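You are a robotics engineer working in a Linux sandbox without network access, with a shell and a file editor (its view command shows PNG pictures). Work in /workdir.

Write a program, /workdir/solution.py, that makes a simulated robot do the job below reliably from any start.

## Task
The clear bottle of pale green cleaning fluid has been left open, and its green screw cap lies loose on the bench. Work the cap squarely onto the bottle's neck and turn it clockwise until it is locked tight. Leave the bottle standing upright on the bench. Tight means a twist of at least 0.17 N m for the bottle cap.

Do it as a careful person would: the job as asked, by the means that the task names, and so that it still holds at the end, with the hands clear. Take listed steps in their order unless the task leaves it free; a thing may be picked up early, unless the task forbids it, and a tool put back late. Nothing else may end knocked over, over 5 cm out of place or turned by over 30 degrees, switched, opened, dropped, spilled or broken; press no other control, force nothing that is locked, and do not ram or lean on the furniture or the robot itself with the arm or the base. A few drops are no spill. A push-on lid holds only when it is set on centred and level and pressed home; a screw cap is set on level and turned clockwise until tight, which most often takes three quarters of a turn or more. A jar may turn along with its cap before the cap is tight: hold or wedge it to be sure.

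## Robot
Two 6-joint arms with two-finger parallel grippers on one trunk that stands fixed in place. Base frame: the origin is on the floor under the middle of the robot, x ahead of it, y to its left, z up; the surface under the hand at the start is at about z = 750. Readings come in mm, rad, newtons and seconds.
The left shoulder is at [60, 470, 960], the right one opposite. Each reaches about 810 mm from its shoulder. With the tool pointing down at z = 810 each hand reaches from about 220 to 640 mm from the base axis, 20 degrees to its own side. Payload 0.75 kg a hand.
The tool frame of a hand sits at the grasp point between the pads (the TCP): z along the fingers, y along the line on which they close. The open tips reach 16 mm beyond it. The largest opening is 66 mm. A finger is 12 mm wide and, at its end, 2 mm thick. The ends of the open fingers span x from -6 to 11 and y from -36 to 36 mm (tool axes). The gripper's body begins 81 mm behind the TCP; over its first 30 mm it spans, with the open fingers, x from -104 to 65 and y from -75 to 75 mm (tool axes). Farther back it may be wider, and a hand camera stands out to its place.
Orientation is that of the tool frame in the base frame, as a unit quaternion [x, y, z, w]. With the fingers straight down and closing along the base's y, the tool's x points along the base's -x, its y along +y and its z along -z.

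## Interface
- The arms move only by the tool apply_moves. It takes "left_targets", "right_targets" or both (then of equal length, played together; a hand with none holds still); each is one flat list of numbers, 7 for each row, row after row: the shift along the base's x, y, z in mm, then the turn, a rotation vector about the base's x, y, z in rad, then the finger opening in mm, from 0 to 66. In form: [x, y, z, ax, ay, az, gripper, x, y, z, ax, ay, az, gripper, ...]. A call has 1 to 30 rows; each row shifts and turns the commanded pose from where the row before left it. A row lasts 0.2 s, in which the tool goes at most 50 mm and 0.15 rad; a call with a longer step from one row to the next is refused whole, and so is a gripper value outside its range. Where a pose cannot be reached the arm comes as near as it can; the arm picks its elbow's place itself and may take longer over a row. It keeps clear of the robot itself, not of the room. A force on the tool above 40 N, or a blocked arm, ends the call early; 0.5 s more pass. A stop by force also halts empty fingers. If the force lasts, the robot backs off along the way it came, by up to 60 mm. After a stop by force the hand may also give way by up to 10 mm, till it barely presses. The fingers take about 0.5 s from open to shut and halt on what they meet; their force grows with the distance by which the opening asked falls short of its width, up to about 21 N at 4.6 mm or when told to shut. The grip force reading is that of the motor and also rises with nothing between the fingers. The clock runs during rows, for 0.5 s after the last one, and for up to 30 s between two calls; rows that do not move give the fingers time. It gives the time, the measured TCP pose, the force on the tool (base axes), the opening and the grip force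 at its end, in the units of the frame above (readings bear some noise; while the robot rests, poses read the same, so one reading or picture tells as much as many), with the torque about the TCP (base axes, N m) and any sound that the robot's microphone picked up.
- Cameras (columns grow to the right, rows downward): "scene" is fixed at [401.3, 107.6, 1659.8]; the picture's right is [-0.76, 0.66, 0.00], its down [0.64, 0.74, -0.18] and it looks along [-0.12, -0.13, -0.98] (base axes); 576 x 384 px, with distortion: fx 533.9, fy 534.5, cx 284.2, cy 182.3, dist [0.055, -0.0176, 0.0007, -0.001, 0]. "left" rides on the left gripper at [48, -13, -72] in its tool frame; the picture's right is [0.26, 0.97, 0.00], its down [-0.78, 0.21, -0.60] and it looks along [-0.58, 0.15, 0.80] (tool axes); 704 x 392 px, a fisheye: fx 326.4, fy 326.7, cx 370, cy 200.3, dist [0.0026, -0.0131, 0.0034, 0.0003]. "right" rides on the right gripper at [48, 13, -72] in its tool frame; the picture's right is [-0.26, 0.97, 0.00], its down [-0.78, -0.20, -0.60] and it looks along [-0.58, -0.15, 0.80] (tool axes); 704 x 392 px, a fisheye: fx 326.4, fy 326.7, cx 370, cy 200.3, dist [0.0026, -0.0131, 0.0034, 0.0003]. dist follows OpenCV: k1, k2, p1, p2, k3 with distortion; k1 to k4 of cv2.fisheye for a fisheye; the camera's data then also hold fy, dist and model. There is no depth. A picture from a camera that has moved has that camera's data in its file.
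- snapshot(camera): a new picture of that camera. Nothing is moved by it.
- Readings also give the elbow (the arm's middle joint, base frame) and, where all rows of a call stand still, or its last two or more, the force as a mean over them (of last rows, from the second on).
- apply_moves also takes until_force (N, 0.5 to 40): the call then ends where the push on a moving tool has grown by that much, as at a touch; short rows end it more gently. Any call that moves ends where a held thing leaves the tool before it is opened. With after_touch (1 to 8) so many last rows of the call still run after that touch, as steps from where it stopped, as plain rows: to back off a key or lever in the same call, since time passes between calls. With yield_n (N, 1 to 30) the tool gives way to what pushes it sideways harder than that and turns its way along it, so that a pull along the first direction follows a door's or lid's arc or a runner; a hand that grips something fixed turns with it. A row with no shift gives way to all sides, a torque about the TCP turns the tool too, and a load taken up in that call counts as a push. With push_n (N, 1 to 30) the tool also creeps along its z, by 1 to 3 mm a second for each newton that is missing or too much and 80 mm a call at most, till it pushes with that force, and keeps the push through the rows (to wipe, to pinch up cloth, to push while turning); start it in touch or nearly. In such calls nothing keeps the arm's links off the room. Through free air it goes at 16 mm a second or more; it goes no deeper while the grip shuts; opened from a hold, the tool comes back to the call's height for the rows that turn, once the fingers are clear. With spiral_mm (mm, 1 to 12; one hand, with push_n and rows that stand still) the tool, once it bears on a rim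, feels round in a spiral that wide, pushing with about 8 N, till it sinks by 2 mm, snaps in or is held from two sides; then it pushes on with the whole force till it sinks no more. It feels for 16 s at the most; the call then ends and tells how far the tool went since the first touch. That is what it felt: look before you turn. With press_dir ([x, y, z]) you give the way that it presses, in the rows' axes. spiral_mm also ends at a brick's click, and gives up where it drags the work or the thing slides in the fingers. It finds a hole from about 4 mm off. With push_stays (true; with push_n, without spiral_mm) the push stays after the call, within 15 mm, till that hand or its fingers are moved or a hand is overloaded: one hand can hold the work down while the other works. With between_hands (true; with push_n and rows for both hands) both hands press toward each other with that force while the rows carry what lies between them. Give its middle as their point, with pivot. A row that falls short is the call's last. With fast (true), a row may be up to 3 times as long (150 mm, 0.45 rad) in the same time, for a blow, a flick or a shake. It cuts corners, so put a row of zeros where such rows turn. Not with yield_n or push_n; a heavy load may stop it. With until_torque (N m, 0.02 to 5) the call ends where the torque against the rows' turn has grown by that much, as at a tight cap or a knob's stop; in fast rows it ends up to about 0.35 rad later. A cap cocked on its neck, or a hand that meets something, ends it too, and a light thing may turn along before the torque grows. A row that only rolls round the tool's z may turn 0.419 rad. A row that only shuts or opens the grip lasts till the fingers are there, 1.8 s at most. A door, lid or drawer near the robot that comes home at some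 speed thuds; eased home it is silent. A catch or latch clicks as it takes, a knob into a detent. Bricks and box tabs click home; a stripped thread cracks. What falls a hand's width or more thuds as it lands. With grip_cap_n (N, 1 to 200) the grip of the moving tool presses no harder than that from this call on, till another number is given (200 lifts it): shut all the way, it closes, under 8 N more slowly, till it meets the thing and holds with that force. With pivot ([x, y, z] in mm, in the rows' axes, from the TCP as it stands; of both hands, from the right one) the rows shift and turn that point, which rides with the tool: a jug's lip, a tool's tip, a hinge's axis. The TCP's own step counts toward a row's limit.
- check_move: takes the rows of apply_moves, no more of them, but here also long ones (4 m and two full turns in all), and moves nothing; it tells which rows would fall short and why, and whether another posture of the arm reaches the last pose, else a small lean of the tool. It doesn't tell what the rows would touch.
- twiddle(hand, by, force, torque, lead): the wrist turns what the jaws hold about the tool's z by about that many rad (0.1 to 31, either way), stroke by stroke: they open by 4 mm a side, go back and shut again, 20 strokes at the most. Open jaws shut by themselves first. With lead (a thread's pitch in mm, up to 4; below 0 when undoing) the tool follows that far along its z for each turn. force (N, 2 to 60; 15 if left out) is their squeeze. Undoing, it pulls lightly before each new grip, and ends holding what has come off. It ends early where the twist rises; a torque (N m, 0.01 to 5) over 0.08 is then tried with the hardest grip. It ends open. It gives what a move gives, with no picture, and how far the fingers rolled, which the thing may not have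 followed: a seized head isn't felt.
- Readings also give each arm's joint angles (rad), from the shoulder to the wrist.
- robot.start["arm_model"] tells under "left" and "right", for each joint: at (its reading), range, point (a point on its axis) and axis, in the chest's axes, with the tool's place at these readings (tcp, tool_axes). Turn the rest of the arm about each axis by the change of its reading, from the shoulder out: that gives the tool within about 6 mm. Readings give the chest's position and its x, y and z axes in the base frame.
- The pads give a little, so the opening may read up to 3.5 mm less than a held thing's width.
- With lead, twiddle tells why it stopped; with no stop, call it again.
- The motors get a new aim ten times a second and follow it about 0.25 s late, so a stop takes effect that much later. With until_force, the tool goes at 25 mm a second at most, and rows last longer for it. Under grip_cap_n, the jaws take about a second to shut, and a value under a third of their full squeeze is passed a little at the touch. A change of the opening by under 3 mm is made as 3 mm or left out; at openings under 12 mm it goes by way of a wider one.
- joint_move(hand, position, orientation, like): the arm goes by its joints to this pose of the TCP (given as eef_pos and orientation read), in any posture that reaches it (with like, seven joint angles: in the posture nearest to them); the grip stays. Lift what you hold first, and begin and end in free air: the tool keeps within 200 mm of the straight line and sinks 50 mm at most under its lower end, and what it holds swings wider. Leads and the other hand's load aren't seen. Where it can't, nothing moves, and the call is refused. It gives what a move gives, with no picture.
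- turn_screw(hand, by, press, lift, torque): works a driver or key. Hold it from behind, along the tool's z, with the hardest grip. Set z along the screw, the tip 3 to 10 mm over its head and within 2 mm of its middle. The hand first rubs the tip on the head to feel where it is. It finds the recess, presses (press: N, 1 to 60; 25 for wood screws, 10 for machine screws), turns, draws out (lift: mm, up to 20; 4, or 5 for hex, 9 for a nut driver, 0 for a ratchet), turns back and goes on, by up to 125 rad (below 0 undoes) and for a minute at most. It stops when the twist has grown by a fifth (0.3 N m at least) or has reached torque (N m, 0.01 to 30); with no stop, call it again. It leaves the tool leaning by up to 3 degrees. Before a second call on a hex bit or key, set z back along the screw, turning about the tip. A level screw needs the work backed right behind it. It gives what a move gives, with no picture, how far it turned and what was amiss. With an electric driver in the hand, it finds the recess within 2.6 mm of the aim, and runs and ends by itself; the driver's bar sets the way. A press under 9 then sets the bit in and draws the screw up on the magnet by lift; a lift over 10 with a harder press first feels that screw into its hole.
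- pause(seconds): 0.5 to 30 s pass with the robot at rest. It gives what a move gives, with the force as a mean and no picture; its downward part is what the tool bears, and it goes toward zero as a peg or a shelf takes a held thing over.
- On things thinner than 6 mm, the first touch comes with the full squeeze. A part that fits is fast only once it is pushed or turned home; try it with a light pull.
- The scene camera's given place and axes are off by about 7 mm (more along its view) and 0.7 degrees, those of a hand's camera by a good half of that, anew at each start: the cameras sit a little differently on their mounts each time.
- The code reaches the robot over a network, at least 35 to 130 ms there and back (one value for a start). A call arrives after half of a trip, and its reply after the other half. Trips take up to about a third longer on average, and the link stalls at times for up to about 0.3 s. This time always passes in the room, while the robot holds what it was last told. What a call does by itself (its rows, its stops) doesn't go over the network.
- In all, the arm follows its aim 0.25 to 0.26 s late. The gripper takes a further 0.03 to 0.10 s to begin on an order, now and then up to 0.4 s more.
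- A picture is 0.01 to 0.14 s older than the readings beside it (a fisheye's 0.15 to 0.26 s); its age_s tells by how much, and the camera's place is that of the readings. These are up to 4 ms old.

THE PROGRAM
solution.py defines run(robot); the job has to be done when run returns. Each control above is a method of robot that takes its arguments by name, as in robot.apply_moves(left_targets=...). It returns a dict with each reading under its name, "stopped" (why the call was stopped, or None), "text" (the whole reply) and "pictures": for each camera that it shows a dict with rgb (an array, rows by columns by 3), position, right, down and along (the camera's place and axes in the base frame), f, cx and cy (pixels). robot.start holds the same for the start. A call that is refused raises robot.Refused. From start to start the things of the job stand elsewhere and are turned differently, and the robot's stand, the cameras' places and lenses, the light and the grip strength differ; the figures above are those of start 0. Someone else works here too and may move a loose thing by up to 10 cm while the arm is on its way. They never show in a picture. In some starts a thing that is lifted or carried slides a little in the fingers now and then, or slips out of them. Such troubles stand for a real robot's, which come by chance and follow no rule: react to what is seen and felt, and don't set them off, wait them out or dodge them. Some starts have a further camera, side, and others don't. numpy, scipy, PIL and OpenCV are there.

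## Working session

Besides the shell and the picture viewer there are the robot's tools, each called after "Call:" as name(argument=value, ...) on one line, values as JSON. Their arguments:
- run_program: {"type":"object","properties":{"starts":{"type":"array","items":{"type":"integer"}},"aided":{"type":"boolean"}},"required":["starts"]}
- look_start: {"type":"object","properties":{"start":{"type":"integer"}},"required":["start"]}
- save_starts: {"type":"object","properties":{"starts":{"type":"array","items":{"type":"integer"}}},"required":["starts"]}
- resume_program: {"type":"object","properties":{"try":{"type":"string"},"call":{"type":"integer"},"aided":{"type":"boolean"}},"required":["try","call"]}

Start 0 reads:
t: 0.0
left_eef_pos: [297.3, 192.8, 1091.4]
left_orientation: [0.0, 1.0, 0.004, -0.004]
left_wrist_force: [0.8, -1.0, 0.8]
left_moment: [0.06, 0.0, -0.03]
left_width: 66.1
left_grasp_force: 0.1
left_joint angles: [0.862, 0.031, 0.0, 1.429, 0.0, 1.693, 0.862]
left_elbow: [105.0, 418.1, 1258.0]
right_eef_pos: [340.7, -97.0, 1032.9]
right_orientation: [0.0, 1.0, -0.005, -0.004]
right_wrist_force: [0.0, 0.6, 1.0]
right_moment: [-0.05, 0.0, 0.04]
right_width: 66.1
right_grasp_force: 0.1
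right_joint angles: [0.927, 0.394, 0.0, 1.115, 0.0, 1.646, 0.925]
right_elbow: [162.0, -333.8, 1213.9]
chest position: [0.0, -0.1, 959.9]
chest axes: [[1.0, 0.0, 0.0], [0.0, 1.0, 0.0], [0.0, 0.0, 1.0]]
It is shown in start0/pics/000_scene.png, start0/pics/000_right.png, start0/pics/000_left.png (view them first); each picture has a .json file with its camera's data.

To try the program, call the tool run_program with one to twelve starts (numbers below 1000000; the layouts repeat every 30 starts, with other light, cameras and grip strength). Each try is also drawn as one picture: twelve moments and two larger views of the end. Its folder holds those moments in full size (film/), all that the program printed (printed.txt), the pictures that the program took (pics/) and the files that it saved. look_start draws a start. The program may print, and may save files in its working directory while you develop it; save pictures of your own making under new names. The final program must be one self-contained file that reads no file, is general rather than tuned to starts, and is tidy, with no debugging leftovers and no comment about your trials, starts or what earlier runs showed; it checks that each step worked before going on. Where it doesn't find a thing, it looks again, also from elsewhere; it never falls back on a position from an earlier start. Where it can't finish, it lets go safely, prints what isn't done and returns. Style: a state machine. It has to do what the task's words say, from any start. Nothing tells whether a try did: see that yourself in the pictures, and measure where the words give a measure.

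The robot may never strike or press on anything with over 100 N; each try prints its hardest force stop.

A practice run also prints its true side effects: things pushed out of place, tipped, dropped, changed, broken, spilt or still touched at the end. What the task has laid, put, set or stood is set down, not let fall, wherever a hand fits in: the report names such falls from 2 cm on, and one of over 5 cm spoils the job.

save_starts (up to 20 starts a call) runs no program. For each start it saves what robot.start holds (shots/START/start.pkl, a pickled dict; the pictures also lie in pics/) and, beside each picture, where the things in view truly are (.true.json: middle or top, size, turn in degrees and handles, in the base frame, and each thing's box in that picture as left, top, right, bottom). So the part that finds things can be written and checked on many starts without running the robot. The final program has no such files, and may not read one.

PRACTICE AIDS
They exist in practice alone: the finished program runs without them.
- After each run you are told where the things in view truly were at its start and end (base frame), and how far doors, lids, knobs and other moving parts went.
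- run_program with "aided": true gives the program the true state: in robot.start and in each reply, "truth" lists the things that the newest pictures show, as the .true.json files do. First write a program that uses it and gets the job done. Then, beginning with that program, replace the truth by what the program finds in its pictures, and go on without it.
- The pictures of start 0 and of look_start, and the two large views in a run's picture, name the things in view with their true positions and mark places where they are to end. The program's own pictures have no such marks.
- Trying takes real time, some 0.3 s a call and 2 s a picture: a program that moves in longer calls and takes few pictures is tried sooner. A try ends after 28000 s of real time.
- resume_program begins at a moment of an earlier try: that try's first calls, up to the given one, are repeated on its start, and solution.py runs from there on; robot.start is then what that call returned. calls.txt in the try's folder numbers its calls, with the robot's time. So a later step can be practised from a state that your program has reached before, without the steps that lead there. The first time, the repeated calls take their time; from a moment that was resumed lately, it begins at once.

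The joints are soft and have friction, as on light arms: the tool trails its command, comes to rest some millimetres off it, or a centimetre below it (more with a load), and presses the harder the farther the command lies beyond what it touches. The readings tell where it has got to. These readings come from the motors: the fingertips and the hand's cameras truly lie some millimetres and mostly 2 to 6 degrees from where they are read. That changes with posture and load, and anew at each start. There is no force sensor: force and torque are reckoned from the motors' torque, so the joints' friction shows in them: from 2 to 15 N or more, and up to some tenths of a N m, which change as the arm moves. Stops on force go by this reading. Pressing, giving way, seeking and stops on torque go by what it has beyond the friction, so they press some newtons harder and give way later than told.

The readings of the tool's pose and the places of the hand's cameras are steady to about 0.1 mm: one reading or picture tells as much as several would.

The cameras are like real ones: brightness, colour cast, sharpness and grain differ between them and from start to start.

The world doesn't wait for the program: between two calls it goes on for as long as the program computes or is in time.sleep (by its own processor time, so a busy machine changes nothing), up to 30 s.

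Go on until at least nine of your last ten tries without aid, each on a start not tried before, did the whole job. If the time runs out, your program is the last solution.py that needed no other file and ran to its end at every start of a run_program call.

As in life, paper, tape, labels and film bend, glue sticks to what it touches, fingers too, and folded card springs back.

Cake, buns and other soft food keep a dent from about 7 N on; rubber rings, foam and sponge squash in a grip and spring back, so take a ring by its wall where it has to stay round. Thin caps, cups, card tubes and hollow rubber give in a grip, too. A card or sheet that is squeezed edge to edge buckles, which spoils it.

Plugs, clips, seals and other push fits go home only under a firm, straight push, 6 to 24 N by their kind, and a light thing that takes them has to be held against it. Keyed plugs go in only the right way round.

```bash
cd /workdir; ls -laR . | head -50; cat start0/pics/*.json
```

```text
.:
total 16
drwxr-xr-x  4 agent agent 4096 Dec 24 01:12 .
drwxr-xr-x 22 root  root  4096 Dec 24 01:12 ..
drwxr-xr-x  2 agent agent 4096 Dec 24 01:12 pics
drwxr-xr-x  3 agent agent 4096 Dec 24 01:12 start0

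./pics:
total 8
drwxr-xr-x 2 agent agent 4096 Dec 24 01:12 .
drwxr-xr-x 4 agent agent 4096 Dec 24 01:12 ..

./start0:
total 12
drwxr-xr-x 3 agent agent 4096 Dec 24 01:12 .
drwxr-xr-x 4 agent agent 4096 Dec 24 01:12 ..
drwxr-xr-x 2 agent agent 4096 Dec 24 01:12 pics

./start0/pics:
total 1112
drwxr-xr-x 2 agent agent   4096 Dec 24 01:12 .
drwxr-xr-x 3 agent agent   4096 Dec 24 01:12 ..
-rw-r--r-- 1 agent agent    272 Jan  1  1970 000_left.json
-rw-r--r-- 1 agent agent 414853 Jan  1  1970 000_left.png
-rw-r--r-- 1 agent agent    273 Jan  1  1970 000_right.json
-rw-r--r-- 1 agent agent 391965 Jan  1  1970 000_right.png
-rw-r--r-- 1 agent agent    272 Jan  1  1970 000_scene.json
-rw-r--r-- 1 agent agent 303283 Jan  1  1970 000_scene.png
{"position": [250.4, 179.1, 1163.7], "right": [-0.2558, 0.9667, 0.0098], "down": [0.7791, 0.2001, 0.5942], "along": [0.5724, 0.1597, -0.8042], "f": 326.4, "cx": 370.0, "cy": 200.3, "fy": 326.7, "dist": [0.0026, -0.0131, 0.0034, 0.0003], "model": "fisheye", "age_s": 0.187}{"position": [292.6, -83.8, 1105.4], "right": [0.2555, 0.9668, -0.0123], "down": [0.7796, -0.1985, 0.594], "along": [0.5718, -0.1613, -0.8044], "f": 326.4, "cx": 370.0, "cy": 200.3, "fy": 326.7, "dist": [0.0026, -0.0131, 0.0034, 0.0003], "model": "fisheye", "age_s": 0.191}{"position": [401.3, 107.6, 1659.8], "right": [-0.7557, 0.655, 0.0], "down": [0.6446, 0.7436, -0.1775], "along": [-0.1163, -0.1342, -0.9841], "f": 533.9, "cx": 284.2, "cy": 182.3, "fy": 534.5, "dist": [0.055, -0.0176, 0.0007, -0.001, 0], "model": "radial", "age_s": 0.099}
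```

View /workdir/start0/pics/000_scene.png

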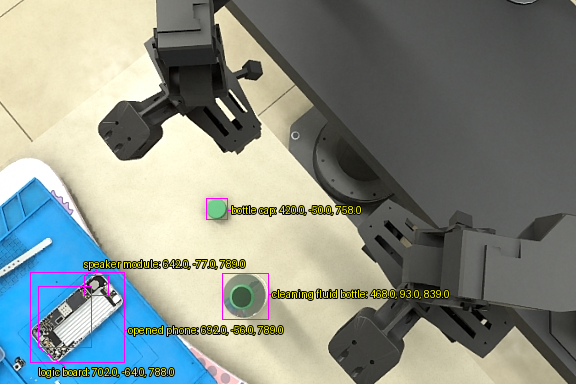

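View /workdir/start0/pics/000_right.png

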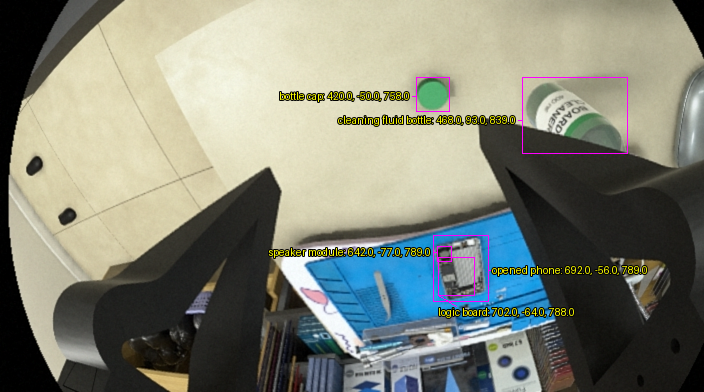

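View /workdir/start0/pics/000_left.png

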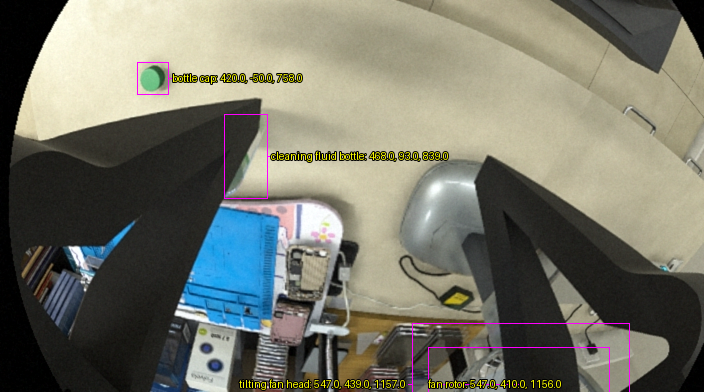

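Call:
save_starts(starts=[0,1,2,3,4,5,6,7,8,9,10,11,12,13,14,15,16,17,18,19])

```text
shots/0: start.pkl, pics/000_scene.true.json, pics/000_right.true.json, pics/000_left.true.json
shots/1: start.pkl, pics/000_scene.true.json, pics/000_right.true.json, pics/000_left.true.json
shots/2: start.pkl, pics/000_scene.true.json, pics/000_right.true.json, pics/000_left.true.json
shots/3: start.pkl, pics/000_scene.true.json, pics/000_right.true.json, pics/000_left.true.json
shots/4: start.pkl, pics/000_scene.true.json, pics/000_right.true.json, pics/000_left.true.json
shots/5: start.pkl, pics/000_scene.true.json, pics/000_right.true.json, pics/000_left.true.json
shots/6: start.pkl, pics/000_scene.true.json, pics/000_right.true.json, pics/000_left.true.json
shots/7: start.pkl, pics/000_scene.true.json, pics/000_right.true.json, pics/000_left.true.json
shots/8: start.pkl, pics/000_scene.true.json, pics/000_right.true.json, pics/000_left.true.json
shots/9: start.pkl, pics/000_scene.true.json, pics/000_right.true.json, pics/000_left.true.json
shots/10: start.pkl, pics/000_scene.true.json, pics/000_right.true.json, pics/000_left.true.json, pics/000_side.true.json
shots/11: start.pkl, pics/000_scene.true.json, pics/000_right.true.json, pics/000_left.true.json
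shots/12: start.pkl, pics/000_scene.true.json, pics/000_right.true.json, pics/000_left.true.json
start 13: the simulator could not run this start; take another
shots/14: start.pkl, pics/000_scene.true.json, pics/000_right.true.json, pics/000_left.true.json
shots/15: start.pkl, pics/000_scene.true.json, pics/000_right.true.json, pics/000_left.true.json, pics/000_side.true.json
shots/16: start.pkl, pics/000_scene.true.json, pics/000_right.true.json, pics/000_left.true.json
shots/17: start.pkl, pics/000_scene.true.json, pics/000_right.true.json, pics/000_left.true.json
shots/18: start.pkl, pics/000_scene.true.json, pics/000_right.true.json, pics/000_left.true.json, pics/000_side.true.json
shots/19: start.pkl, pics/000_scene.true.json, pics/000_right.true.json, pics/000_left.true.json
```

```bash
cd /workdir; ls shots/10 shots/10/pics; cat shots/0/pics/000_scene.true.json; echo; cat shots/0/pics/000_left.true.json; echo; python3 -c "
import pickle
d=pickle.load(open('shots/10/start.pkl','rb'))
for k,v in d.items():
    if k=='pictures':
        for c,p in v.items():
            print(c,{a:(b if a!='rgb' else b.shape) for a,b in p.items()})
    else: print(k,repr(v))
"; nproc; free -g; python3 -c "import cv2,scipy,numpy;print(cv2.__version__,scipy.__version__,numpy.__version__)"; pip list 2>/dev/null
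```

```text
shots/10:
pics
start.pkl

shots/10/pics:
000_left.json
000_left.png
000_left.true.json
000_right.json
000_right.png
000_right.true.json
000_scene.json
000_scene.png
000_scene.true.json
000_side.json
000_side.png
000_side.true.json
{"time_s": 0.0, "things": [{"name": "cleaning fluid bottle", "centre": [468.0, 93.0, 839.0], "size": [64.0, 64.0, 178.0], "yaw": -59.0, "tilt": 0, "foot_top_z": [750.0, 928.0], "box": [222, 273, 268, 319]}, {"name": "bottle cap", "centre": [420.0, -50.0, 758.0], "size": [34.0, 34.0, 16.0], "yaw": -90.0, "tilt": 0, "foot_top_z": [750.0, 766.0], "box": [206, 198, 227, 219]}, {"name": "fan rotor", "centre": [547.0, 410.0, 1156.0], "moves": "turns", "axis": [0.0, -1.0, 0.0], "pivot": [547.0, 474.0, 1157.0], "now": -0.2, "shut_open": [0.0, 360.0]}, {"name": "tilting fan head", "centre": [547.0, 439.0, 1157.0], "handles": [[545.0, 408.0, 1291.0]], "moves": "turns", "axis": [-1.0, 0.0, -0.01], "pivot": [547.0, 474.0, 1117.0], "now": -0.0, "shut_open": [0.0, 30.0]}, {"name": "speaker module", "centre": [642.0, -77.0, 789.0], "size": [22.0, 29.0, 4.0], "yaw": -88.0, "tilt": 0, "foot_top_z": [786.0, 791.0], "box": [84, 275, 108, 295]}, {"name": "opened phone", "centre": [692.0, -56.0, 789.0], "size": [67.0, 138.0, 7.0], "yaw": -88.0, "tilt": 0, "foot_top_z": [785.0, 792.0], "box": [30, 272, 124, 362]}, {"name": "logic board", "centre": [702.0, -64.0, 788.0], "size": [45.0, 87.0, 4.0], "yaw": -88.0, "tilt": 0, "foot_top_z": [786.0, 790.0], "box": [38, 286, 91, 347]}]}
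{"time_s": 0.0, "things": [{"name": "cleaning fluid bottle", "centre": [468.0, 93.0, 839.0], "size": [64.0, 64.0, 178.0], "yaw": -59.0, "tilt": 0, "foot_top_z": [750.0, 928.0], "box": [224, 114, 267, 198]}, {"name": "bottle cap", "centre": [420.0, -50.0, 758.0], "size": [34.0, 34.0, 16.0], "yaw": -90.0, "tilt": 0, "foot_top_z": [750.0, 766.0], "box": [137, 62, 168, 94]}, {"name": "fan rotor", "centre": [547.0, 410.0, 1156.0], "moves": "turns", "axis": [0.0, -1.0, 0.0], "pivot": [547.0, 474.0, 1157.0], "now": -0.2, "shut_open": [0.0, 360.0], "box": [428, 347, 609, 539]}, {"name": "tilting fan head", "centre": [547.0, 439.0, 1157.0], "handles": [[545.0, 408.0, 1291.0]], "moves": "turns", "axis": [-1.0, 0.0, -0.01], "pivot": [547.0, 474.0, 1117.0], "now": -0.0, "shut_open": [0.0, 30.0], "box": [412, 323, 629, 541]}, {"name": "speaker module", "centre": [642.0, -77.0, 789.0], "size": [22.0, 29.0, 4.0], "yaw": -88.0, "tilt": 0, "foot_top_z": [786.0, 791.0]}, {"name": "opened phone", "centre": [692.0, -56.0, 789.0], "size": [67.0, 138.0, 7.0], "yaw": -88.0, "tilt": 0, "foot_top_z": [785.0, 792.0]}, {"name": "logic board", "centre": [702.0, -64.0, 788.0], "size": [45.0, 87.0, 4.0], "yaw": -88.0, "tilt": 0, "foot_top_z": [786.0, 790.0]}]}
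stopped None
text 't: 0.0\nleft_eef_pos: [298.8, 190.3, 1106.0]\nleft_orientation: [0.001, 1.0, 0.003, -0.003]\nleft_wrist_force: [0.5, 0.1, 0.0]\nleft_moment: [0.01, 0.03, -0.01]\nleft_width: 65.9\nleft_grasp_force: 0.0\nleft_joint angles: [0.864, 0.047, 0.0, 1.36, 0.003, 1.744, 0.862]\nleft_elbow: [107.9, 414.2, 1257.0]\nright_eef_pos: [324.3, -142.1, 1034.3]\nright_orientation: [-0.001, 1.0, -0.004, -0.004]\nright_wrist_force: [-0.4, -0.4, 0.0]\nright_moment: [0.0, -0.03, 0.01]\nright_width: 65.9\nright_grasp_force: 0.1\nright_joint angles: [0.892, 0.22, 0.0, 1.372, 0.002, 1.564, 0.888]\nright_elbow: [138.1, -374.0, 1240.1]\nchest position: [0.0, -0.1, 960.1]\nchest axes: [[1.0, 0.0, 0.0], [0.0, 1.0, 0.0], [0.0, 0.0, 1.0]]'
t 0.0
left_eef_pos [298.8, 190.3, 1106.0]
left_orientation [0.001, 1.0, 0.003, -0.003]
left_wrist_force [0.5, 0.1, 0.0]
left_moment [0.01, 0.03, -0.01]
left_width 65.9
left_grasp_force 0.0
left_joint angles [0.864, 0.047, 0.0, 1.36, 0.003, 1.744, 0.862]
left_elbow [107.9, 414.2, 1257.0]
right_eef_pos [324.3, -142.1, 1034.3]
right_orientation [-0.001, 1.0, -0.004, -0.004]
right_wrist_force [-0.4, -0.4, 0.0]
right_moment [0.0, -0.03, 0.01]
right_width 65.9
right_grasp_force 0.1
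right_joint angles [0.892, 0.22, 0.0, 1.372, 0.002, 1.564, 0.888]
right_elbow [138.1, -374.0, 1240.1]
chest position [0.0, -0.1, 960.1]
chest axes [[1.0, 0.0, 0.0], [0.0, 1.0, 0.0], [0.0, 0.0, 1.0]]
scene {'position': array([  68.4,   55.2, 1629.3]), 'right': array([-0.1083, -0.9941,  0.    ]), 'down': array([-0.903 ,  0.0984, -0.4183]), 'along': array([ 0.4158, -0.0453, -0.9083]), 'f': 533.9, 'cx': 284.2, 'cy': 182.3, 'fy': 534.5, 'dist': array([ 0.055 , -0.0176,  0.0007, -0.001 ,  0.    ]), 'model': 'radial', 'age_s': 0.021, 'rgb': (384, 576, 3)}
right {'position': array([ 276.5, -128.7, 1106.7]), 'right': array([ 0.2535,  0.9673, -0.0097]), 'down': array([ 0.7821, -0.199 ,  0.5905]), 'along': array([ 0.5693, -0.1574, -0.8069]), 'f': 326.4, 'cx': 370.0, 'cy': 200.3, 'fy': 326.7, 'dist': array([ 0.0026, -0.0131,  0.0034,  0.0003]), 'model': 'fisheye', 'age_s': 0.242, 'rgb': (392, 704, 3)}
left {'position': array([ 250.6,  176.2, 1178.3]), 'right': array([-0.2545,  0.9671,  0.0082]), 'down': array([0.7814, 0.2007, 0.5909]), 'along': array([ 0.5698,  0.1568, -0.8066]), 'f': 326.4, 'cx': 370.0, 'cy': 200.3, 'fy': 326.7, 'dist': array([ 0.0026, -0.0131,  0.0034,  0.0003]), 'model': 'fisheye', 'age_s': 0.201, 'rgb': (392, 704, 3)}
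side {'position': array([-178.3,  459.6, 1141.3]), 'right': array([-0.6968, -0.7172,  0.    ]), 'down': array([-0.1341,  0.1303, -0.9824]), 'along': array([ 0.7046, -0.6845, -0.187 ]), 'f': 718.8, 'cx': 328.7, 'cy': 257.9, 'fy': 720.0, 'dist': array([ 0.0056,  0.0156,  0.0012, -0.0024,  0.    ]), 'model': 'radial', 'age_s': 0.021, 'rgb': (528, 656, 3)}
arm_model {'left': {'at': [0.86341, 0.04782, 0.0, 1.35996, 0.00279, 1.74393, 0.86149], 'range': [[-3.05433, 3.05433], [-1.81514, 1.22173], [0.0, 0.0], [0.03491, 3.10669], [-3.05433, 3.05433], [-1.8326, 2.19911], [-3.05433, 3.05433]], 'point': [[60.0, 470.0, -48.1], [60.0, 470.0, 0.0], [60.0, 470.0, 0.0], [108.0, 413.9, 296.8], [236.2, 263.9, 329.3], [300.3, 188.9, 345.5], [299.4, 189.5, 240.8]], 'axis': [[0.0, 0.0, -1.0], [0.7601, 0.6498, 0.0], [0.0, 0.0, 0.0], [0.7601, 0.6498, 0.0], [-0.6412, 0.75, -0.1624], [0.7604, 0.6494, -0.0027], [0.0086, -0.0059, 0.9999]], 'slides': [False, False, False, False, False, False, False], 'tcp': [298.7, 190.1, 145.8], 'tool_axes': [[-1.0, 0.0016, 0.0078], [0.0016, 1.0, 0.0059], [-0.0078, 0.0059, -1.0]]}, 'right': {'at': [0.89117, 0.21939, 0.0, 1.37096, 0.00227, 1.56347, 0.88785], 'range': [[-3.05433, 3.05433], [-1.81514, 1.22173], [0.0, 0.0], [0.03491, 3.10669], [-3.05433, 3.05433], [-1.8326, 2.19911], [-3.05433, 3.05433]], 'point': [[60.0, -470.0, -48.0], [60.0, -470.0, 0.0], [60.0, -470.0, 0.0], [137.6, -374.0, 279.9], [263.2, -218.5, 275.9], [326.1, -140.7, 274.0], [325.1, -141.6, 169.3]], 'axis': [[0.0, 0.0, 1.0], [-0.7778, 0.6285, 0.0], [0.0, 0.0, 0.0], [-0.7778, 0.6285, 0.0], [0.6284, 0.7776, -0.0196], [-0.7778, 0.6286, 0.0023], [-0.0095, -0.0081, -0.9999]], 'slides': [False, False, False, False, False, False, False], 'tcp': [324.3, -142.3, 74.3], 'tool_axes': [[-1.0, -0.0024, 0.0087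], [-0.0025, 1.0, -0.0081], [-0.0087, -0.0081, -0.9999]]}}
2
               total        used        free      shared  buff/cache   available
Mem:               3           0           3           0           0           3
Swap:              0           0           0
4.12.0 1.16.1 2.3.5
```

Call:
save_starts(starts=[20,21,22,23,24,25,26,27,28,29,30,31,32,33,34,35,36,37,38,43])

```text
shots/20: start.pkl, pics/000_scene.true.json, pics/000_right.true.json, pics/000_left.true.json
shots/21: start.pkl, pics/000_scene.true.json, pics/000_right.true.json, pics/000_left.true.json
shots/22: start.pkl, pics/000_scene.true.json, pics/000_right.true.json, pics/000_left.true.json
shots/23: start.pkl, pics/000_scene.true.json, pics/000_right.true.json, pics/000_left.true.json
shots/24: start.pkl, pics/000_scene.true.json, pics/000_right.true.json, pics/000_left.true.json
shots/25: start.pkl, pics/000_scene.true.json, pics/000_right.true.json, pics/000_left.true.json
shots/26: start.pkl, pics/000_scene.true.json, pics/000_right.true.json, pics/000_left.true.json
shots/27: start.pkl, pics/000_scene.true.json, pics/000_right.true.json, pics/000_left.true.json
shots/28: start.pkl, pics/000_scene.true.json, pics/000_right.true.json, pics/000_left.true.json
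shots/29: start.pkl, pics/000_scene.true.json, pics/000_right.true.json, pics/000_left.true.json, pics/000_side.true.json
shots/30: start.pkl, pics/000_scene.true.json, pics/000_right.true.json, pics/000_left.true.json
shots/31: start.pkl, pics/000_scene.true.json, pics/000_right.true.json, pics/000_left.true.json
shots/32: start.pkl, pics/000_scene.true.json, pics/000_right.true.json, pics/000_left.true.json
shots/33: start.pkl, pics/000_scene.true.json, pics/000_right.true.json, pics/000_left.true.json
shots/34: start.pkl, pics/000_scene.true.json, pics/000_right.true.json, pics/000_left.true.json
shots/35: start.pkl, pics/000_scene.true.json, pics/000_right.true.json, pics/000_left.true.json
shots/36: start.pkl, pics/000_scene.true.json, pics/000_right.true.json, pics/000_left.true.json, pics/000_side.true.json
shots/37: start.pkl, pics/000_scene.true.json, pics/000_right.true.json, pics/000_left.true.json
shots/38: start.pkl, pics/000_scene.true.json, pics/000_right.true.json, pics/000_left.true.json
shots/43: start.pkl, pics/000_scene.true.json, pics/000_right.true.json, pics/000_left.true.json
```

```bash
cd /workdir; cat > summ.py <<'E'
import pickle,json,os,glob,numpy as np
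for s in sorted(int(x) for x in os.listdir('shots')):
    if not os.path.exists(f'shots/{s}/start.pkl'): continue
    d=pickle.load(open(f'shots/{s}/start.pkl','rb'))
    th={}
    for f in glob.glob(f'shots/{s}/pics/*.true.json'):
        for t in json.load(open(f))['things']: th[t['name']]=t
    b=th.get('cleaning fluid bottle');c=th.get('bottle cap')
    print(s,'B',b and (b['centre'],b['size'],b['foot_top_z']),'C',c and (c['centre'],c['size'],c['tilt']),'fan',th.get('fan rotor',{}).get('centre'),'ph',th.get('opened phone',{}).get('centre'),'L',d['left_eef_pos'],'R',d['right_eef_pos'],'cam',d['pictures']['scene']['position'], d['chest position'], [k for k in th if k not in ('cleaning fluid bottle','bottle cap','fan rotor','tilting fan head','speaker module','opened phone','logic board')])
E
python3 summ.py
cat > mont.py <<'E'
import pickle,os,numpy as np,cv2,sys
S=sorted(int(x) for x in os.listdir('shots') if os.path.exists(f'shots/{x}/start.pkl'))
for cam in ['scene','right','left']:
  for k in range(0,len(S),12):
    ims=[]
    for s in S[k:k+12]:
        d=pickle.load(open(f'shots/{s}/start.pkl','rb'))
        im=d['pictures'][cam]['rgb'][:,:,::-1].copy()
        im=cv2.resize(im,(576,384)) if cam=='scene' else cv2.resize(im,(704,392))
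        cv2.putText(im,str(s),(5,25),0,0.9,(0,0,255),2)
        ims.append(im)
    while len(ims)<12: ims.append(ims[0]*0)
    cv2.imwrite(f'pics/m_{cam}_{k//12}.png',np.vstack([np.hstack(ims[i:i+3]) for i in range(0,12,3)]))
E
python3 mont.py
```

```text
0 B ([468.0, 93.0, 839.0], [64.0, 64.0, 178.0], [750.0, 928.0]) C ([420.0, -50.0, 758.0], [34.0, 34.0, 16.0], 0) fan [547.0, 410.0, 1156.0] ph [692.0, -56.0, 789.0] L [297.3, 192.8, 1091.4] R [340.7, -97.0, 1032.9] cam [ 401.3  107.6 1659.8] [0.0, -0.1, 959.9] []
1 B ([480.0, 152.0, 839.0], [64.0, 64.0, 178.0], [750.0, 928.0]) C ([420.0, 0.0, 758.0], [34.0, 34.0, 16.0], 0) fan [547.0, 459.0, 1156.0] ph None L [320.8, 269.2, 1082.8] R [287.2, -39.7, 1086.9] cam [ 517.8  189.4 1655.1] [0.1, -0.1, 960.2] ['table fan']
2 B ([354.0, 153.0, 839.0], [64.0, 64.0, 178.0], [750.0, 928.0]) C ([420.0, -50.0, 758.0], [34.0, 34.0, 16.0], 0) fan [547.0, 410.0, 1156.0] ph None L [276.7, 221.6, 1136.2] R [281.6, -69.6, 1068.9] cam [ 314.3  159.7 1690.1] [0.1, 0.1, 960.0] []
3 B ([490.0, 107.0, 839.0], [64.0, 64.0, 178.0], [750.0, 928.0]) C ([420.0, -50.0, 758.0], [34.0, 34.0, 16.0], 0) fan [547.0, 410.0, 1156.0] ph [692.0, -56.0, 789.0] L [370.2, 195.9, 1034.7] R [336.3, -111.3, 1032.9] cam [ 448.6   23.4 2024.1] [-0.1, -0.0, 960.1] ['table fan', 'mobile phone', 'lamp switch']
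4 B ([468.0, 104.0, 839.0], [64.0, 64.0, 178.0], [750.0, 928.0]) C ([420.0, -50.0, 758.0], [34.0, 34.0, 16.0], 0) fan [547.0, 410.0, 1156.0] ph [692.0, -56.0, 789.0] L [308.5, 175.3, 1107.0] R [344.5, -80.5, 1033.3] cam [ 450.9   31.3 1659.2] [0.0, -0.1, 960.1] ['fan dial', 'tweezer arm']
5 B ([497.0, 123.0, 839.0], [64.0, 64.0, 178.0], [750.0, 928.0]) C ([470.0, 0.0, 758.0], [34.0, 34.0, 16.0], 0) fan [597.0, 459.0, 1156.0] ph None L [340.2, 243.0, 1096.0] R [280.5, -73.4, 1091.5] cam [ 511.9  173.7 1638.8] [0.0, -0.0, 960.1] ['fan dial']
6 B ([345.0, 71.0, 839.0], [64.0, 64.0, 178.0], [750.0, 928.0]) C ([420.0, -50.0, 758.0], [34.0, 34.0, 16.0], 0) fan [547.0, 410.0, 1156.0] ph [692.0, -56.0, 789.0] L [304.9, 180.9, 1076.8] R [341.7, -93.4, 1032.8] cam [ 435.9   41.2 1677.6] [-0.2, -0.1, 960.0] ['fan dial']
7 B ([462.0, 208.0, 839.0], [64.0, 64.0, 178.0], [750.0, 928.0]) C ([470.0, 0.0, 758.0], [34.0, 34.0, 16.0], 0) fan [597.0, 460.0, 1156.0] ph None L [325.9, 328.8, 1070.2] R [347.3, -69.7, 1032.3] cam [ 512.   274.9 1651.6] [-0.2, -0.1, 960.2] ['fan dial', 'table fan']
8 B ([382.0, 76.0, 839.0], [64.0, 64.0, 178.0], [750.0, 928.0]) C ([420.0, -50.0, 758.0], [34.0, 34.0, 16.0], 0) fan [547.0, 410.0, 1156.0] ph None L [319.7, 153.8, 1034.6] R [272.7, -99.9, 1064.7] cam [ 350.6   17.9 1679.8] [-0.1, 0.0, 960.1] ['fan dial']
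9 B ([353.0, 139.0, 839.0], [64.0, 64.0, 178.0], [750.0, 928.0]) C ([420.0, 0.0, 758.0], [34.0, 34.0, 16.0], 0) fan [547.0, 459.0, 1156.0] ph None L [324.9, 263.7, 1121.2] R [288.1, -33.8, 1056.8] cam [ 365.4   74.9 1690.2] [-0.0, -0.0, 959.9] ['fan dial']
10 B ([435.0, 100.0, 839.0], [64.0, 64.0, 178.0], [750.0, 928.0]) C ([420.0, -100.0, 758.0], [34.0, 34.0, 16.0], 0) fan [547.0, 360.0, 1156.0] ph [692.0, -106.0, 789.0] L [298.8, 190.3, 1106.0] R [324.3, -142.1, 1034.3] cam [  68.4   55.2 1629.3] [0.0, -0.1, 960.1] ['table fan']
11 B ([418.0, 149.0, 839.0], [64.0, 64.0, 178.0], [750.0, 928.0]) C ([420.0, 0.0, 758.0], [34.0, 34.0, 16.0], 0) fan [547.0, 459.0, 1156.0] ph None L [328.5, 259.8, 1101.3] R [289.5, -22.9, 1083.2] cam [ 400.4  221.6 1653.2] [-0.1, 0.2, 959.9] ['fan dial', 'table fan']
12 B ([329.0, 180.0, 839.0], [64.0, 64.0, 178.0], [750.0, 928.0]) C ([370.0, 0.0, 758.0], [34.0, 34.0, 16.0], 0) fan [497.0, 459.0, 1156.0] ph [642.0, -6.0, 789.0] L [289.1, 302.8, 1146.2] R [289.1, -21.7, 1060.6] cam [ 315.7  143.7 1687. ] [0.1, 0.0, 960.0] ['fan dial']
14 B ([344.0, 152.0, 839.0], [64.0, 64.0, 178.0], [750.0, 928.0]) C ([420.0, 0.0, 758.0], [34.0, 34.0, 16.0], 0) fan None ph [697.0, 280.0, 800.0] L [347.3, 232.9, 1072.4] R [346.9, -70.7, 1032.2] cam [ 264.   129.9 1690.9] [0.1, 0.1, 960.0] ['table fan', 'tweezer arm', 'curved tweezers']
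15 B ([354.0, 177.0, 839.0], [64.0, 64.0, 178.0], [750.0, 928.0]) C ([420.0, 0.0, 758.0], [34.0, 34.0, 16.0], 0) fan [547.0, 460.0, 1156.0] ph None L [279.6, 218.2, 1131.1] R [289.7, -1.3, 1031.9] cam [ 457.   -75.1 1643.7] [0.0, -0.0, 960.1] ['fan dial']
16 B ([347.0, 70.0, 839.0], [64.0, 64.0, 178.0], [750.0, 928.0]) C ([420.0, -100.0, 758.0], [34.0, 34.0, 16.0], 0) fan [547.0, 360.0, 1156.0] ph [709.0, 178.0, 793.0] L [394.7, 233.8, 1033.9] R [318.8, -155.3, 1033.8] cam [ 337.4   18.9 1714.9] [-0.1, -0.0, 960.0] ['fan dial', 'table fan', 'mobile phone', 'inline switch', 'ribbed parts tray']
17 B ([498.0, 143.0, 839.0], [64.0, 64.0, 178.0], [750.0, 928.0]) C ([420.0, -50.0, 758.0], [34.0, 34.0, 16.0], 0) fan [547.0, 410.0, 1156.0] ph None L [315.8, 160.9, 1088.5] R [281.5, -69.6, 1057.1] cam [ 447.8  171.5 1671.4] [-0.0, -0.1, 960.0] ['fan dial']
18 B ([365.0, 91.0, 839.0], [64.0, 64.0, 178.0], [750.0, 928.0]) C ([370.0, -50.0, 758.0], [34.0, 34.0, 16.0], 0) fan [497.0, 410.0, 1156.0] ph None L [263.8, 121.9, 1093.0] R [279.4, -77.3, 1069.2] cam [ 322.7   96.2 1656.2] [-0.0, -0.0, 959.9] ['fan dial']
19 B ([501.0, 139.0, 839.0], [64.0, 64.0, 178.0], [750.0, 928.0]) C ([420.0, -50.0, 758.0], [34.0, 34.0, 16.0], 0) fan [547.0, 409.0, 1156.0] ph None L [311.3, 169.3, 1081.1] R [283.5, -62.8, 1076.5] cam [ 562.2  191.2 1642.3] [0.2, 0.1, 960.1] ['fan dial']
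20 B ([465.0, 134.0, 839.0], [64.0, 64.0, 178.0], [750.0, 928.0]) C ([420.0, 0.0, 758.0], [34.0, 34.0, 16.0], 0) fan [547.0, 459.0, 1156.0] ph [692.0, -6.0, 789.0] L [292.5, 199.9, 1128.6] R [340.0, -98.0, 1033.6] cam [ 439.2  174.  1657.7] [0.1, 0.0, 960.1] ['tweezer arm', 'curved tweezers']
21 B ([341.0, 149.0, 839.0], [64.0, 64.0, 178.0], [750.0, 928.0]) C ([370.0, 0.0, 758.0], [34.0, 34.0, 16.0], 0) fan [497.0, 459.0, 1156.0] ph [642.0, -6.0, 789.0] L [339.6, 244.1, 1095.1] R [287.9, -31.8, 1060.6] cam [ 273.   177.8 1669.4] [-0.1, 0.0, 960.1] ['table fan', 'mobile phone']
22 B ([310.0, 80.0, 839.0], [64.0, 64.0, 178.0], [750.0, 928.0]) C ([370.0, -50.0, 758.0], [34.0, 34.0, 16.0], 0) fan [497.0, 409.0, 1156.0] ph [659.0, 227.0, 793.0] L [360.4, 212.2, 1058.4] R [279.8, -76.2, 1068.5] cam [ 395.    63.  1681.2] [0.0, -0.1, 960.1] ['table fan', 'mobile phone', 'inline switch', 'ribbed parts tray']
23 B ([418.0, 199.0, 839.0], [64.0, 64.0, 178.0], [750.0, 928.0]) C ([470.0, 0.0, 758.0], [34.0, 34.0, 16.0], 0) fan [597.0, 459.0, 1156.0] ph None L [285.9, 210.2, 1143.4] R [349.0, -58.9, 1032.6] cam [ 435.   142.4 1674.1] [-0.2, 0.1, 959.9] []
24 B ([419.0, 35.0, 839.0], [64.0, 64.0, 178.0], [750.0, 928.0]) C ([420.0, -100.0, 758.0], [34.0, 34.0, 16.0], 0) fan [547.0, 360.0, 1156.0] ph None L [269.7, 107.3, 1074.8] R [308.6, -173.5, 1059.6] cam [ 353.4   -2.7 1658.5] [-0.1, -0.1, 960.0] ['fan dial']
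25 B ([341.0, 129.0, 839.0], [64.0, 64.0, 178.0], [750.0, 928.0]) C ([420.0, 0.0, 758.0], [34.0, 34.0, 16.0], 0) fan [547.0, 459.0, 1156.0] ph None L [293.0, 199.3, 1143.0] R [280.0, -75.5, 1084.9] cam [ 368.5  184.  1669.8] [0.0, -0.0, 960.0] []
26 B ([441.0, 139.0, 839.0], [64.0, 64.0, 178.0], [750.0, 928.0]) C ([370.0, 0.0, 758.0], [34.0, 34.0, 16.0], 0) fan [497.0, 459.0, 1156.0] ph [642.0, -6.0, 789.0] L [386.5, 287.0, 1083.1] R [341.3, -95.1, 1033.0] cam [ 403.2  145.  1670.8] [0.2, 0.2, 960.0] ['fan dial', 'table fan', 'tweezer arm', 'mobile phone', 'curved tweezers']
27 B ([441.0, 158.0, 839.0], [64.0, 64.0, 178.0], [750.0, 928.0]) C ([420.0, -50.0, 758.0], [34.0, 34.0, 16.0], 0) fan [547.0, 409.0, 1156.0] ph [692.0, -56.0, 789.0] L [296.3, 194.4, 1132.5] R [340.0, -97.9, 1032.7] cam [ 492.9   86.7 1658.9] [0.1, 0.0, 959.8] ['fan dial']
28 B ([344.0, 102.0, 839.0], [64.0, 64.0, 178.0], [750.0, 928.0]) C ([420.0, -100.0, 758.0], [34.0, 34.0, 16.0], 0) fan [547.0, 359.0, 1156.0] ph None L [311.5, 170.1, 1116.4] R [282.4, -64.7, 1069.7] cam [ 386.7   58.2 1697.9] [-0.0, 0.0, 960.0] ['fan dial']
29 B ([423.0, 90.0, 839.0], [64.0, 64.0, 178.0], [750.0, 928.0]) C ([470.0, -100.0, 758.0], [34.0, 34.0, 16.0], 0) fan [597.0, 360.0, 1156.0] ph None L [264.4, 119.5, 1084.6] R [280.5, -72.8, 1063.0] cam [ 641.9 -101.9 1991. ] [-0.2, 0.1, 960.0] []
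30 B ([468.0, 93.0, 839.0], [64.0, 64.0, 178.0], [750.0, 928.0]) C ([420.0, -50.0, 758.0], [34.0, 34.0, 16.0], 0) fan [547.0, 409.0, 1156.0] ph [692.0, -56.0, 789.0] L [306.7, 178.6, 1086.7] R [342.0, -89.9, 1032.5] cam [ 419.3   84.2 2011.8] [0.1, 0.0, 960.0] []
31 B ([480.0, 152.0, 839.0], [64.0, 64.0, 178.0], [750.0, 928.0]) C ([420.0, 0.0, 758.0], [34.0, 34.0, 16.0], 0) fan [547.0, 459.0, 1156.0] ph [692.0, -6.0, 789.0] L [273.5, 225.9, 1153.7] R [341.6, -92.3, 1033.3] cam [ 500.3   75.9 1657.6] [-0.1, 0.0, 960.0] ['fan dial', 'tweezer arm']
32 B ([354.0, 153.0, 839.0], [64.0, 64.0, 178.0], [750.0, 928.0]) C ([420.0, -50.0, 758.0], [34.0, 34.0, 16.0], 0) fan [547.0, 409.0, 1156.0] ph None L [322.9, 266.6, 1101.8] R [284.4, -59.0, 1081.9] cam [ 392.8  187.9 1689. ] [0.1, 0.1, 959.9] ['table fan']
33 B ([490.0, 107.0, 839.0], [64.0, 64.0, 178.0], [750.0, 928.0]) C ([420.0, -50.0, 758.0], [34.0, 34.0, 16.0], 0) fan [547.0, 410.0, 1156.0] ph [692.0, -56.0, 789.0] L [309.2, 173.4, 1096.8] R [330.1, -128.5, 1033.8] cam [ 524.4  154.  2011.6] [-0.2, -0.2, 960.0] ['fan dial']
34 B ([468.0, 104.0, 839.0], [64.0, 64.0, 178.0], [750.0, 928.0]) C ([420.0, -50.0, 758.0], [34.0, 34.0, 16.0], 0) fan [547.0, 409.0, 1156.0] ph None L [294.7, 197.6, 1132.7] R [273.0, -96.5, 1061.7] cam [ 522.4  159.1 1633. ] [0.0, 0.1, 960.0] []
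35 B ([497.0, 123.0, 839.0], [64.0, 64.0, 178.0], [750.0, 928.0]) C ([470.0, 0.0, 758.0], [34.0, 34.0, 16.0], 0) fan [597.0, 459.0, 1156.0] ph None L [365.1, 203.4, 1034.4] R [287.1, -40.3, 1055.5] cam [ 435.7   94.4 1656.7] [0.1, -0.2, 960.0] ['fan dial']
36 B ([345.0, 71.0, 839.0], [64.0, 64.0, 178.0], [750.0, 928.0]) C ([420.0, -50.0, 758.0], [34.0, 34.0, 16.0], 0) fan [547.0, 409.0, 1156.0] ph [709.0, 227.0, 793.0] L [365.8, 202.3, 1034.6] R [272.5, -99.7, 1080.4] cam [  52.8   39.2 1672.7] [0.1, -0.1, 960.1] ['fan dial', 'table fan', 'mobile phone']
37 B ([462.0, 208.0, 839.0], [64.0, 64.0, 178.0], [750.0, 928.0]) C ([470.0, 0.0, 758.0], [34.0, 34.0, 16.0], 0) fan [597.0, 459.0, 1156.0] ph None L [292.5, 200.2, 1108.1] R [289.8, -9.8, 1031.9] cam [ 411.   170.3 1674.1] [0.0, 0.1, 960.1] []
38 B ([382.0, 76.0, 839.0], [64.0, 64.0, 178.0], [750.0, 928.0]) C ([420.0, -50.0, 758.0], [34.0, 34.0, 16.0], 0) fan [548.0, 408.0, 1156.0] ph None L [315.5, 161.9, 1063.4] R [275.5, -91.6, 1061.6] cam [ 402.8  169.4 1661.5] [0.0, -0.0, 960.2] ['fan dial']
43 B ([300.0, 154.0, 839.0], [64.0, 64.0, 178.0], [750.0, 928.0]) C ([370.0, 0.0, 758.0], [34.0, 34.0, 16.0], 0) fan [505.0, 452.0, 1157.0] ph None L [313.2, 277.4, 1163.3] R [287.8, -37.4, 1079.6] cam [ 356.6  154.9 1691. ] [-0.1, -0.0, 960.1] []
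```

View /workdir/pics/m_scene_0.png

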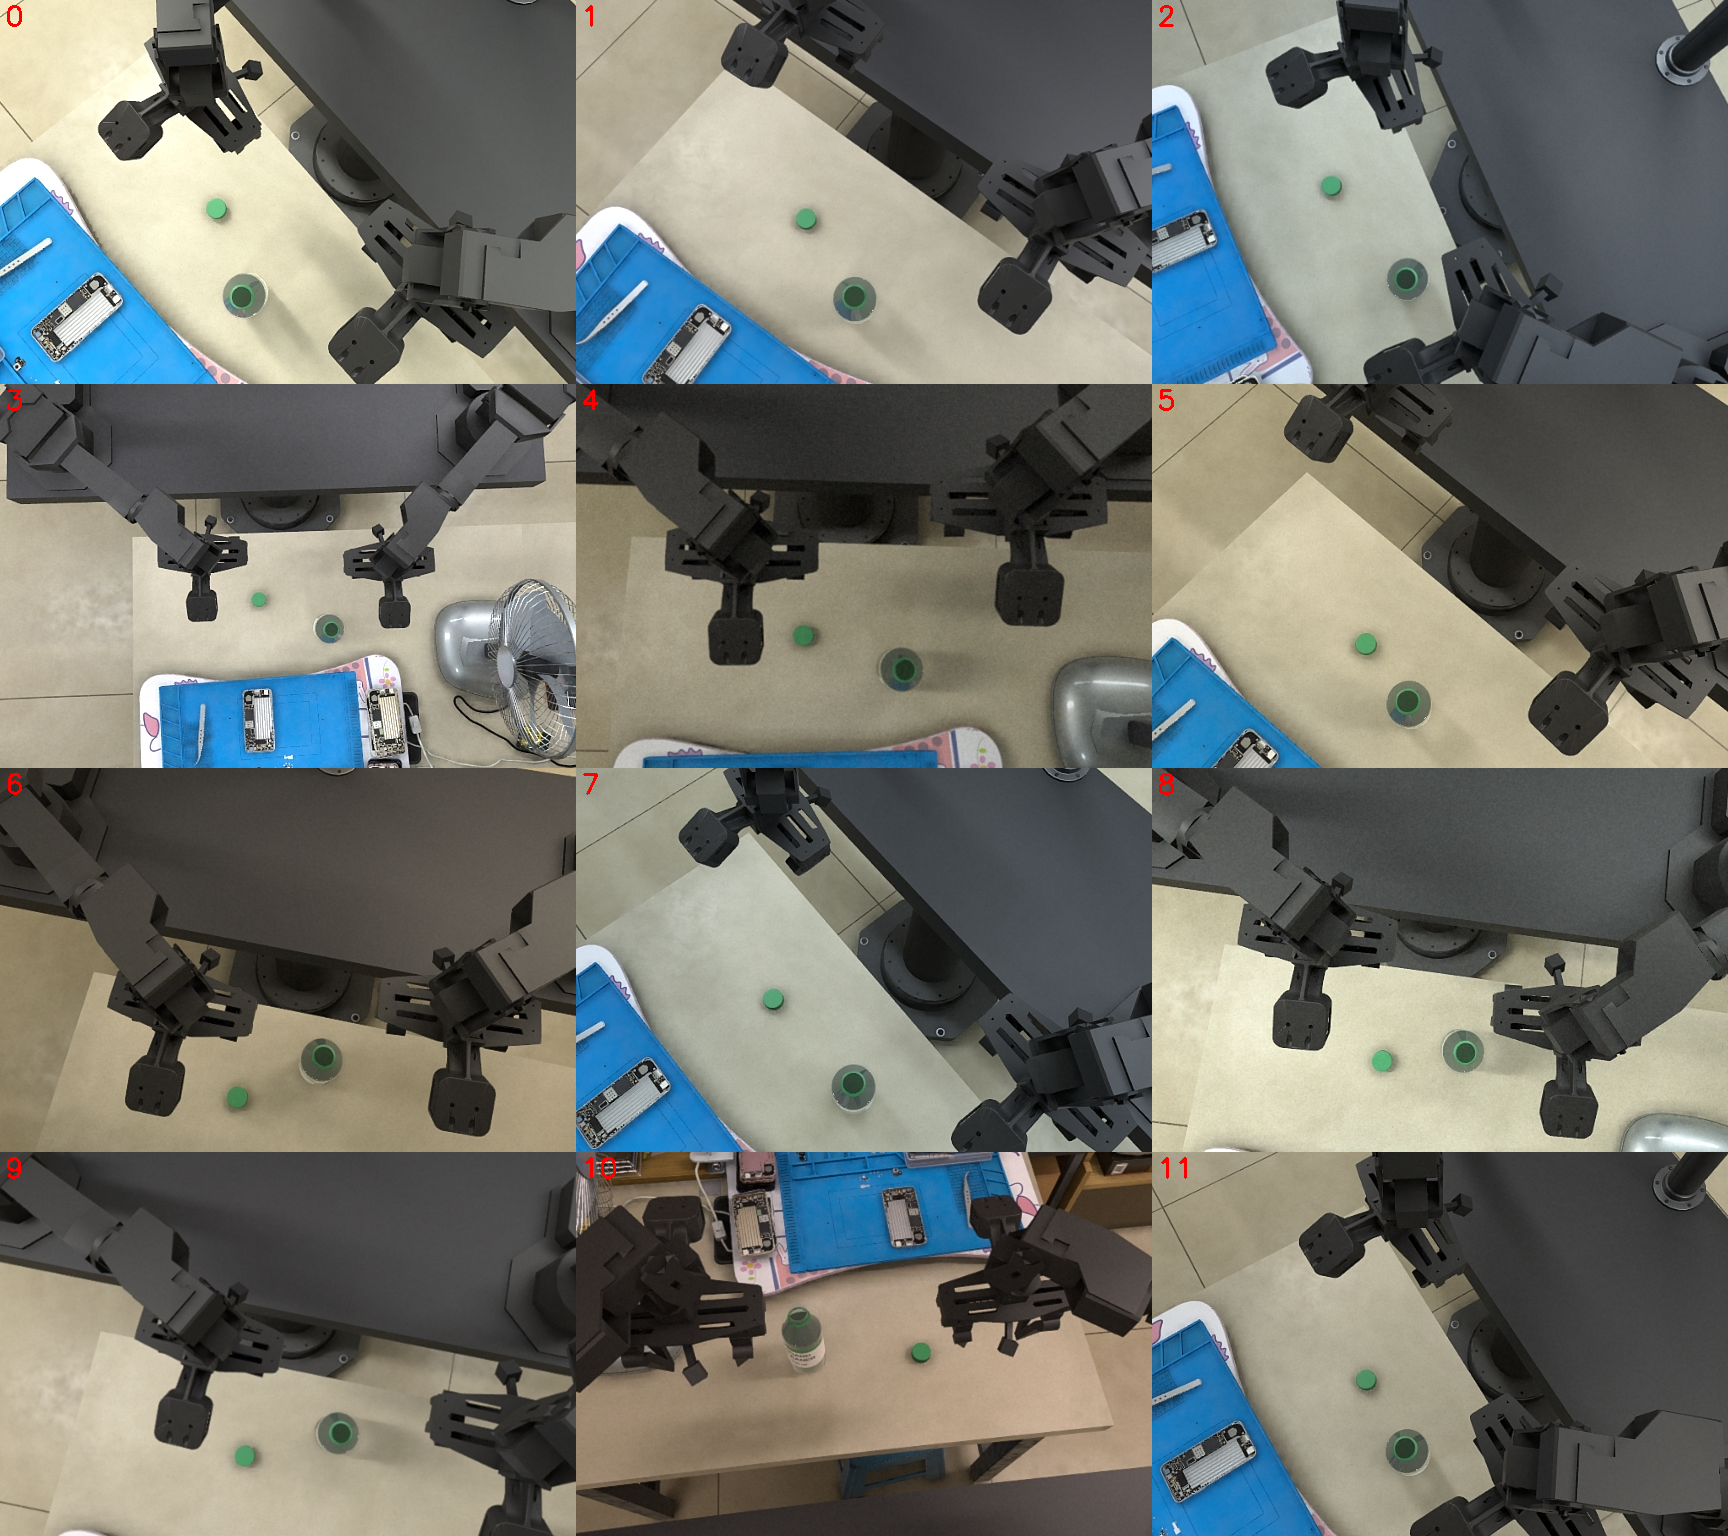

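```bash
cd /workdir; cat > crop.py <<'E'
import pickle,json,os,glob,numpy as np,cv2
ims=[]
for s in [10,15,18,29,36]:
    d=pickle.load(open(f'shots/{s}/start.pkl','rb'))
    p=d['pictures']['side']; print(s,p['position'],p['along'],p['f'],p['rgb'].shape)
    ims.append(cv2.resize(p['rgb'][:,:,::-1],(656,528)))
ims.append(ims[0]*0)
cv2.imwrite('pics/side.png',np.vstack([np.hstack(ims[:3]),np.hstack(ims[3:])]))
for s in range(0,10):
    d=pickle.load(open(f'shots/{s}/start.pkl','rb'))
    print(s,[(c,p['f'],p['cx'],p['cy'],p['rgb'].shape,p.get('model'),list(p.get('dist',[]))) for c,p in d['pictures'].items()][:2])
E
python3 crop.py
```

```text
10 [-178.3  459.6 1141.3] [ 0.7046 -0.6845 -0.187 ] 718.8 (528, 656, 3)
15 [-250.7  420.  1276.9] [ 0.7622 -0.5227 -0.3819] 718.8 (528, 656, 3)
18 [ 482.3 -762.8 1600.7] [-0.2315  0.7653 -0.6006] 718.8 (528, 656, 3)
29 [ 197.7  633.3 1273.3] [ 0.1667 -0.9031 -0.3958] 718.8 (528, 656, 3)
36 [-106.3 -513.  1208.8] [ 0.5406  0.7948 -0.2757] 718.8 (528, 656, 3)
0 [('scene', 533.9, 284.2, 182.3, (384, 576, 3), 'radial', [np.float64(0.055), np.float64(-0.0176), np.float64(0.0007), np.float64(-0.001), np.float64(0.0)]), ('right', 326.4, 370.0, 200.3, (392, 704, 3), 'fisheye', [np.float64(0.0026), np.float64(-0.0131), np.float64(0.0034), np.float64(0.0003)])]
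1 [('scene', 533.9, 284.2, 182.3, (384, 576, 3), 'radial', [np.float64(0.055), np.float64(-0.0176), np.float64(0.0007), np.float64(-0.001), np.float64(0.0)]), ('right', 326.4, 370.0, 200.3, (392, 704, 3), 'fisheye', [np.float64(0.0026), np.float64(-0.0131), np.float64(0.0034), np.float64(0.0003)])]
2 [('scene', 533.9, 284.2, 182.3, (384, 576, 3), 'radial', [np.float64(0.055), np.float64(-0.0176), np.float64(0.0007), np.float64(-0.001), np.float64(0.0)]), ('right', 326.4, 370.0, 200.3, (392, 704, 3), 'fisheye', [np.float64(0.0026), np.float64(-0.0131), np.float64(0.0034), np.float64(0.0003)])]
3 [('scene', 533.9, 284.2, 182.3, (384, 576, 3), 'radial', [np.float64(0.055), np.float64(-0.0176), np.float64(0.0007), np.float64(-0.001), np.float64(0.0)]), ('right', 326.4, 370.0, 200.3, (392, 704, 3), 'fisheye', [np.float64(0.0026), np.float64(-0.0131), np.float64(0.0034), np.float64(0.0003)])]
4 [('scene', 533.9, 284.2, 182.3, (384, 576, 3), 'radial', [np.float64(0.055), np.float64(-0.0176), np.float64(0.0007), np.float64(-0.001), np.float64(0.0)]), ('right', 326.4, 370.0, 200.3, (392, 704, 3), 'fisheye', [np.float64(0.0026), np.float64(-0.0131), np.float64(0.0034), np.float64(0.0003)])]
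5 [('scene', 533.9, 284.2, 182.3, (384, 576, 3), 'radial', [np.float64(0.055), np.float64(-0.0176), np.float64(0.0007), np.float64(-0.001), np.float64(0.0)]), ('right', 326.4, 370.0, 200.3, (392, 704, 3), 'fisheye', [np.float64(0.0026), np.float64(-0.0131), np.float64(0.0034), np.float64(0.0003)])]
6 [('scene', 533.9, 284.2, 182.3, (384, 576, 3), 'radial', [np.float64(0.055), np.float64(-0.0176), np.float64(0.0007), np.float64(-0.001), np.float64(0.0)]), ('right', 326.4, 370.0, 200.3, (392, 704, 3), 'fisheye', [np.float64(0.0026), np.float64(-0.0131), np.float64(0.0034), np.float64(0.0003)])]
7 [('scene', 533.9, 284.2, 182.3, (384, 576, 3), 'radial', [np.float64(0.055), np.float64(-0.0176), np.float64(0.0007), np.float64(-0.001), np.float64(0.0)]), ('right', 326.4, 370.0, 200.3, (392, 704, 3), 'fisheye', [np.float64(0.0026), np.float64(-0.0131), np.float64(0.0034), np.float64(0.0003)])]
8 [('scene', 533.9, 284.2, 182.3, (384, 576, 3), 'radial', [np.float64(0.055), np.float64(-0.0176), np.float64(0.0007), np.float64(-0.001), np.float64(0.0)]), ('right', 326.4, 370.0, 200.3, (392, 704, 3), 'fisheye', [np.float64(0.0026), np.float64(-0.0131), np.float64(0.0034), np.float64(0.0003)])]
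9 [('scene', 533.9, 284.2, 182.3, (384, 576, 3), 'radial', [np.float64(0.055), np.float64(-0.0176), np.float64(0.0007), np.float64(-0.001), np.float64(0.0)]), ('right', 326.4, 370.0, 200.3, (392, 704, 3), 'fisheye', [np.float64(0.0026), np.float64(-0.0131), np.float64(0.0034), np.float64(0.0003)])]
```

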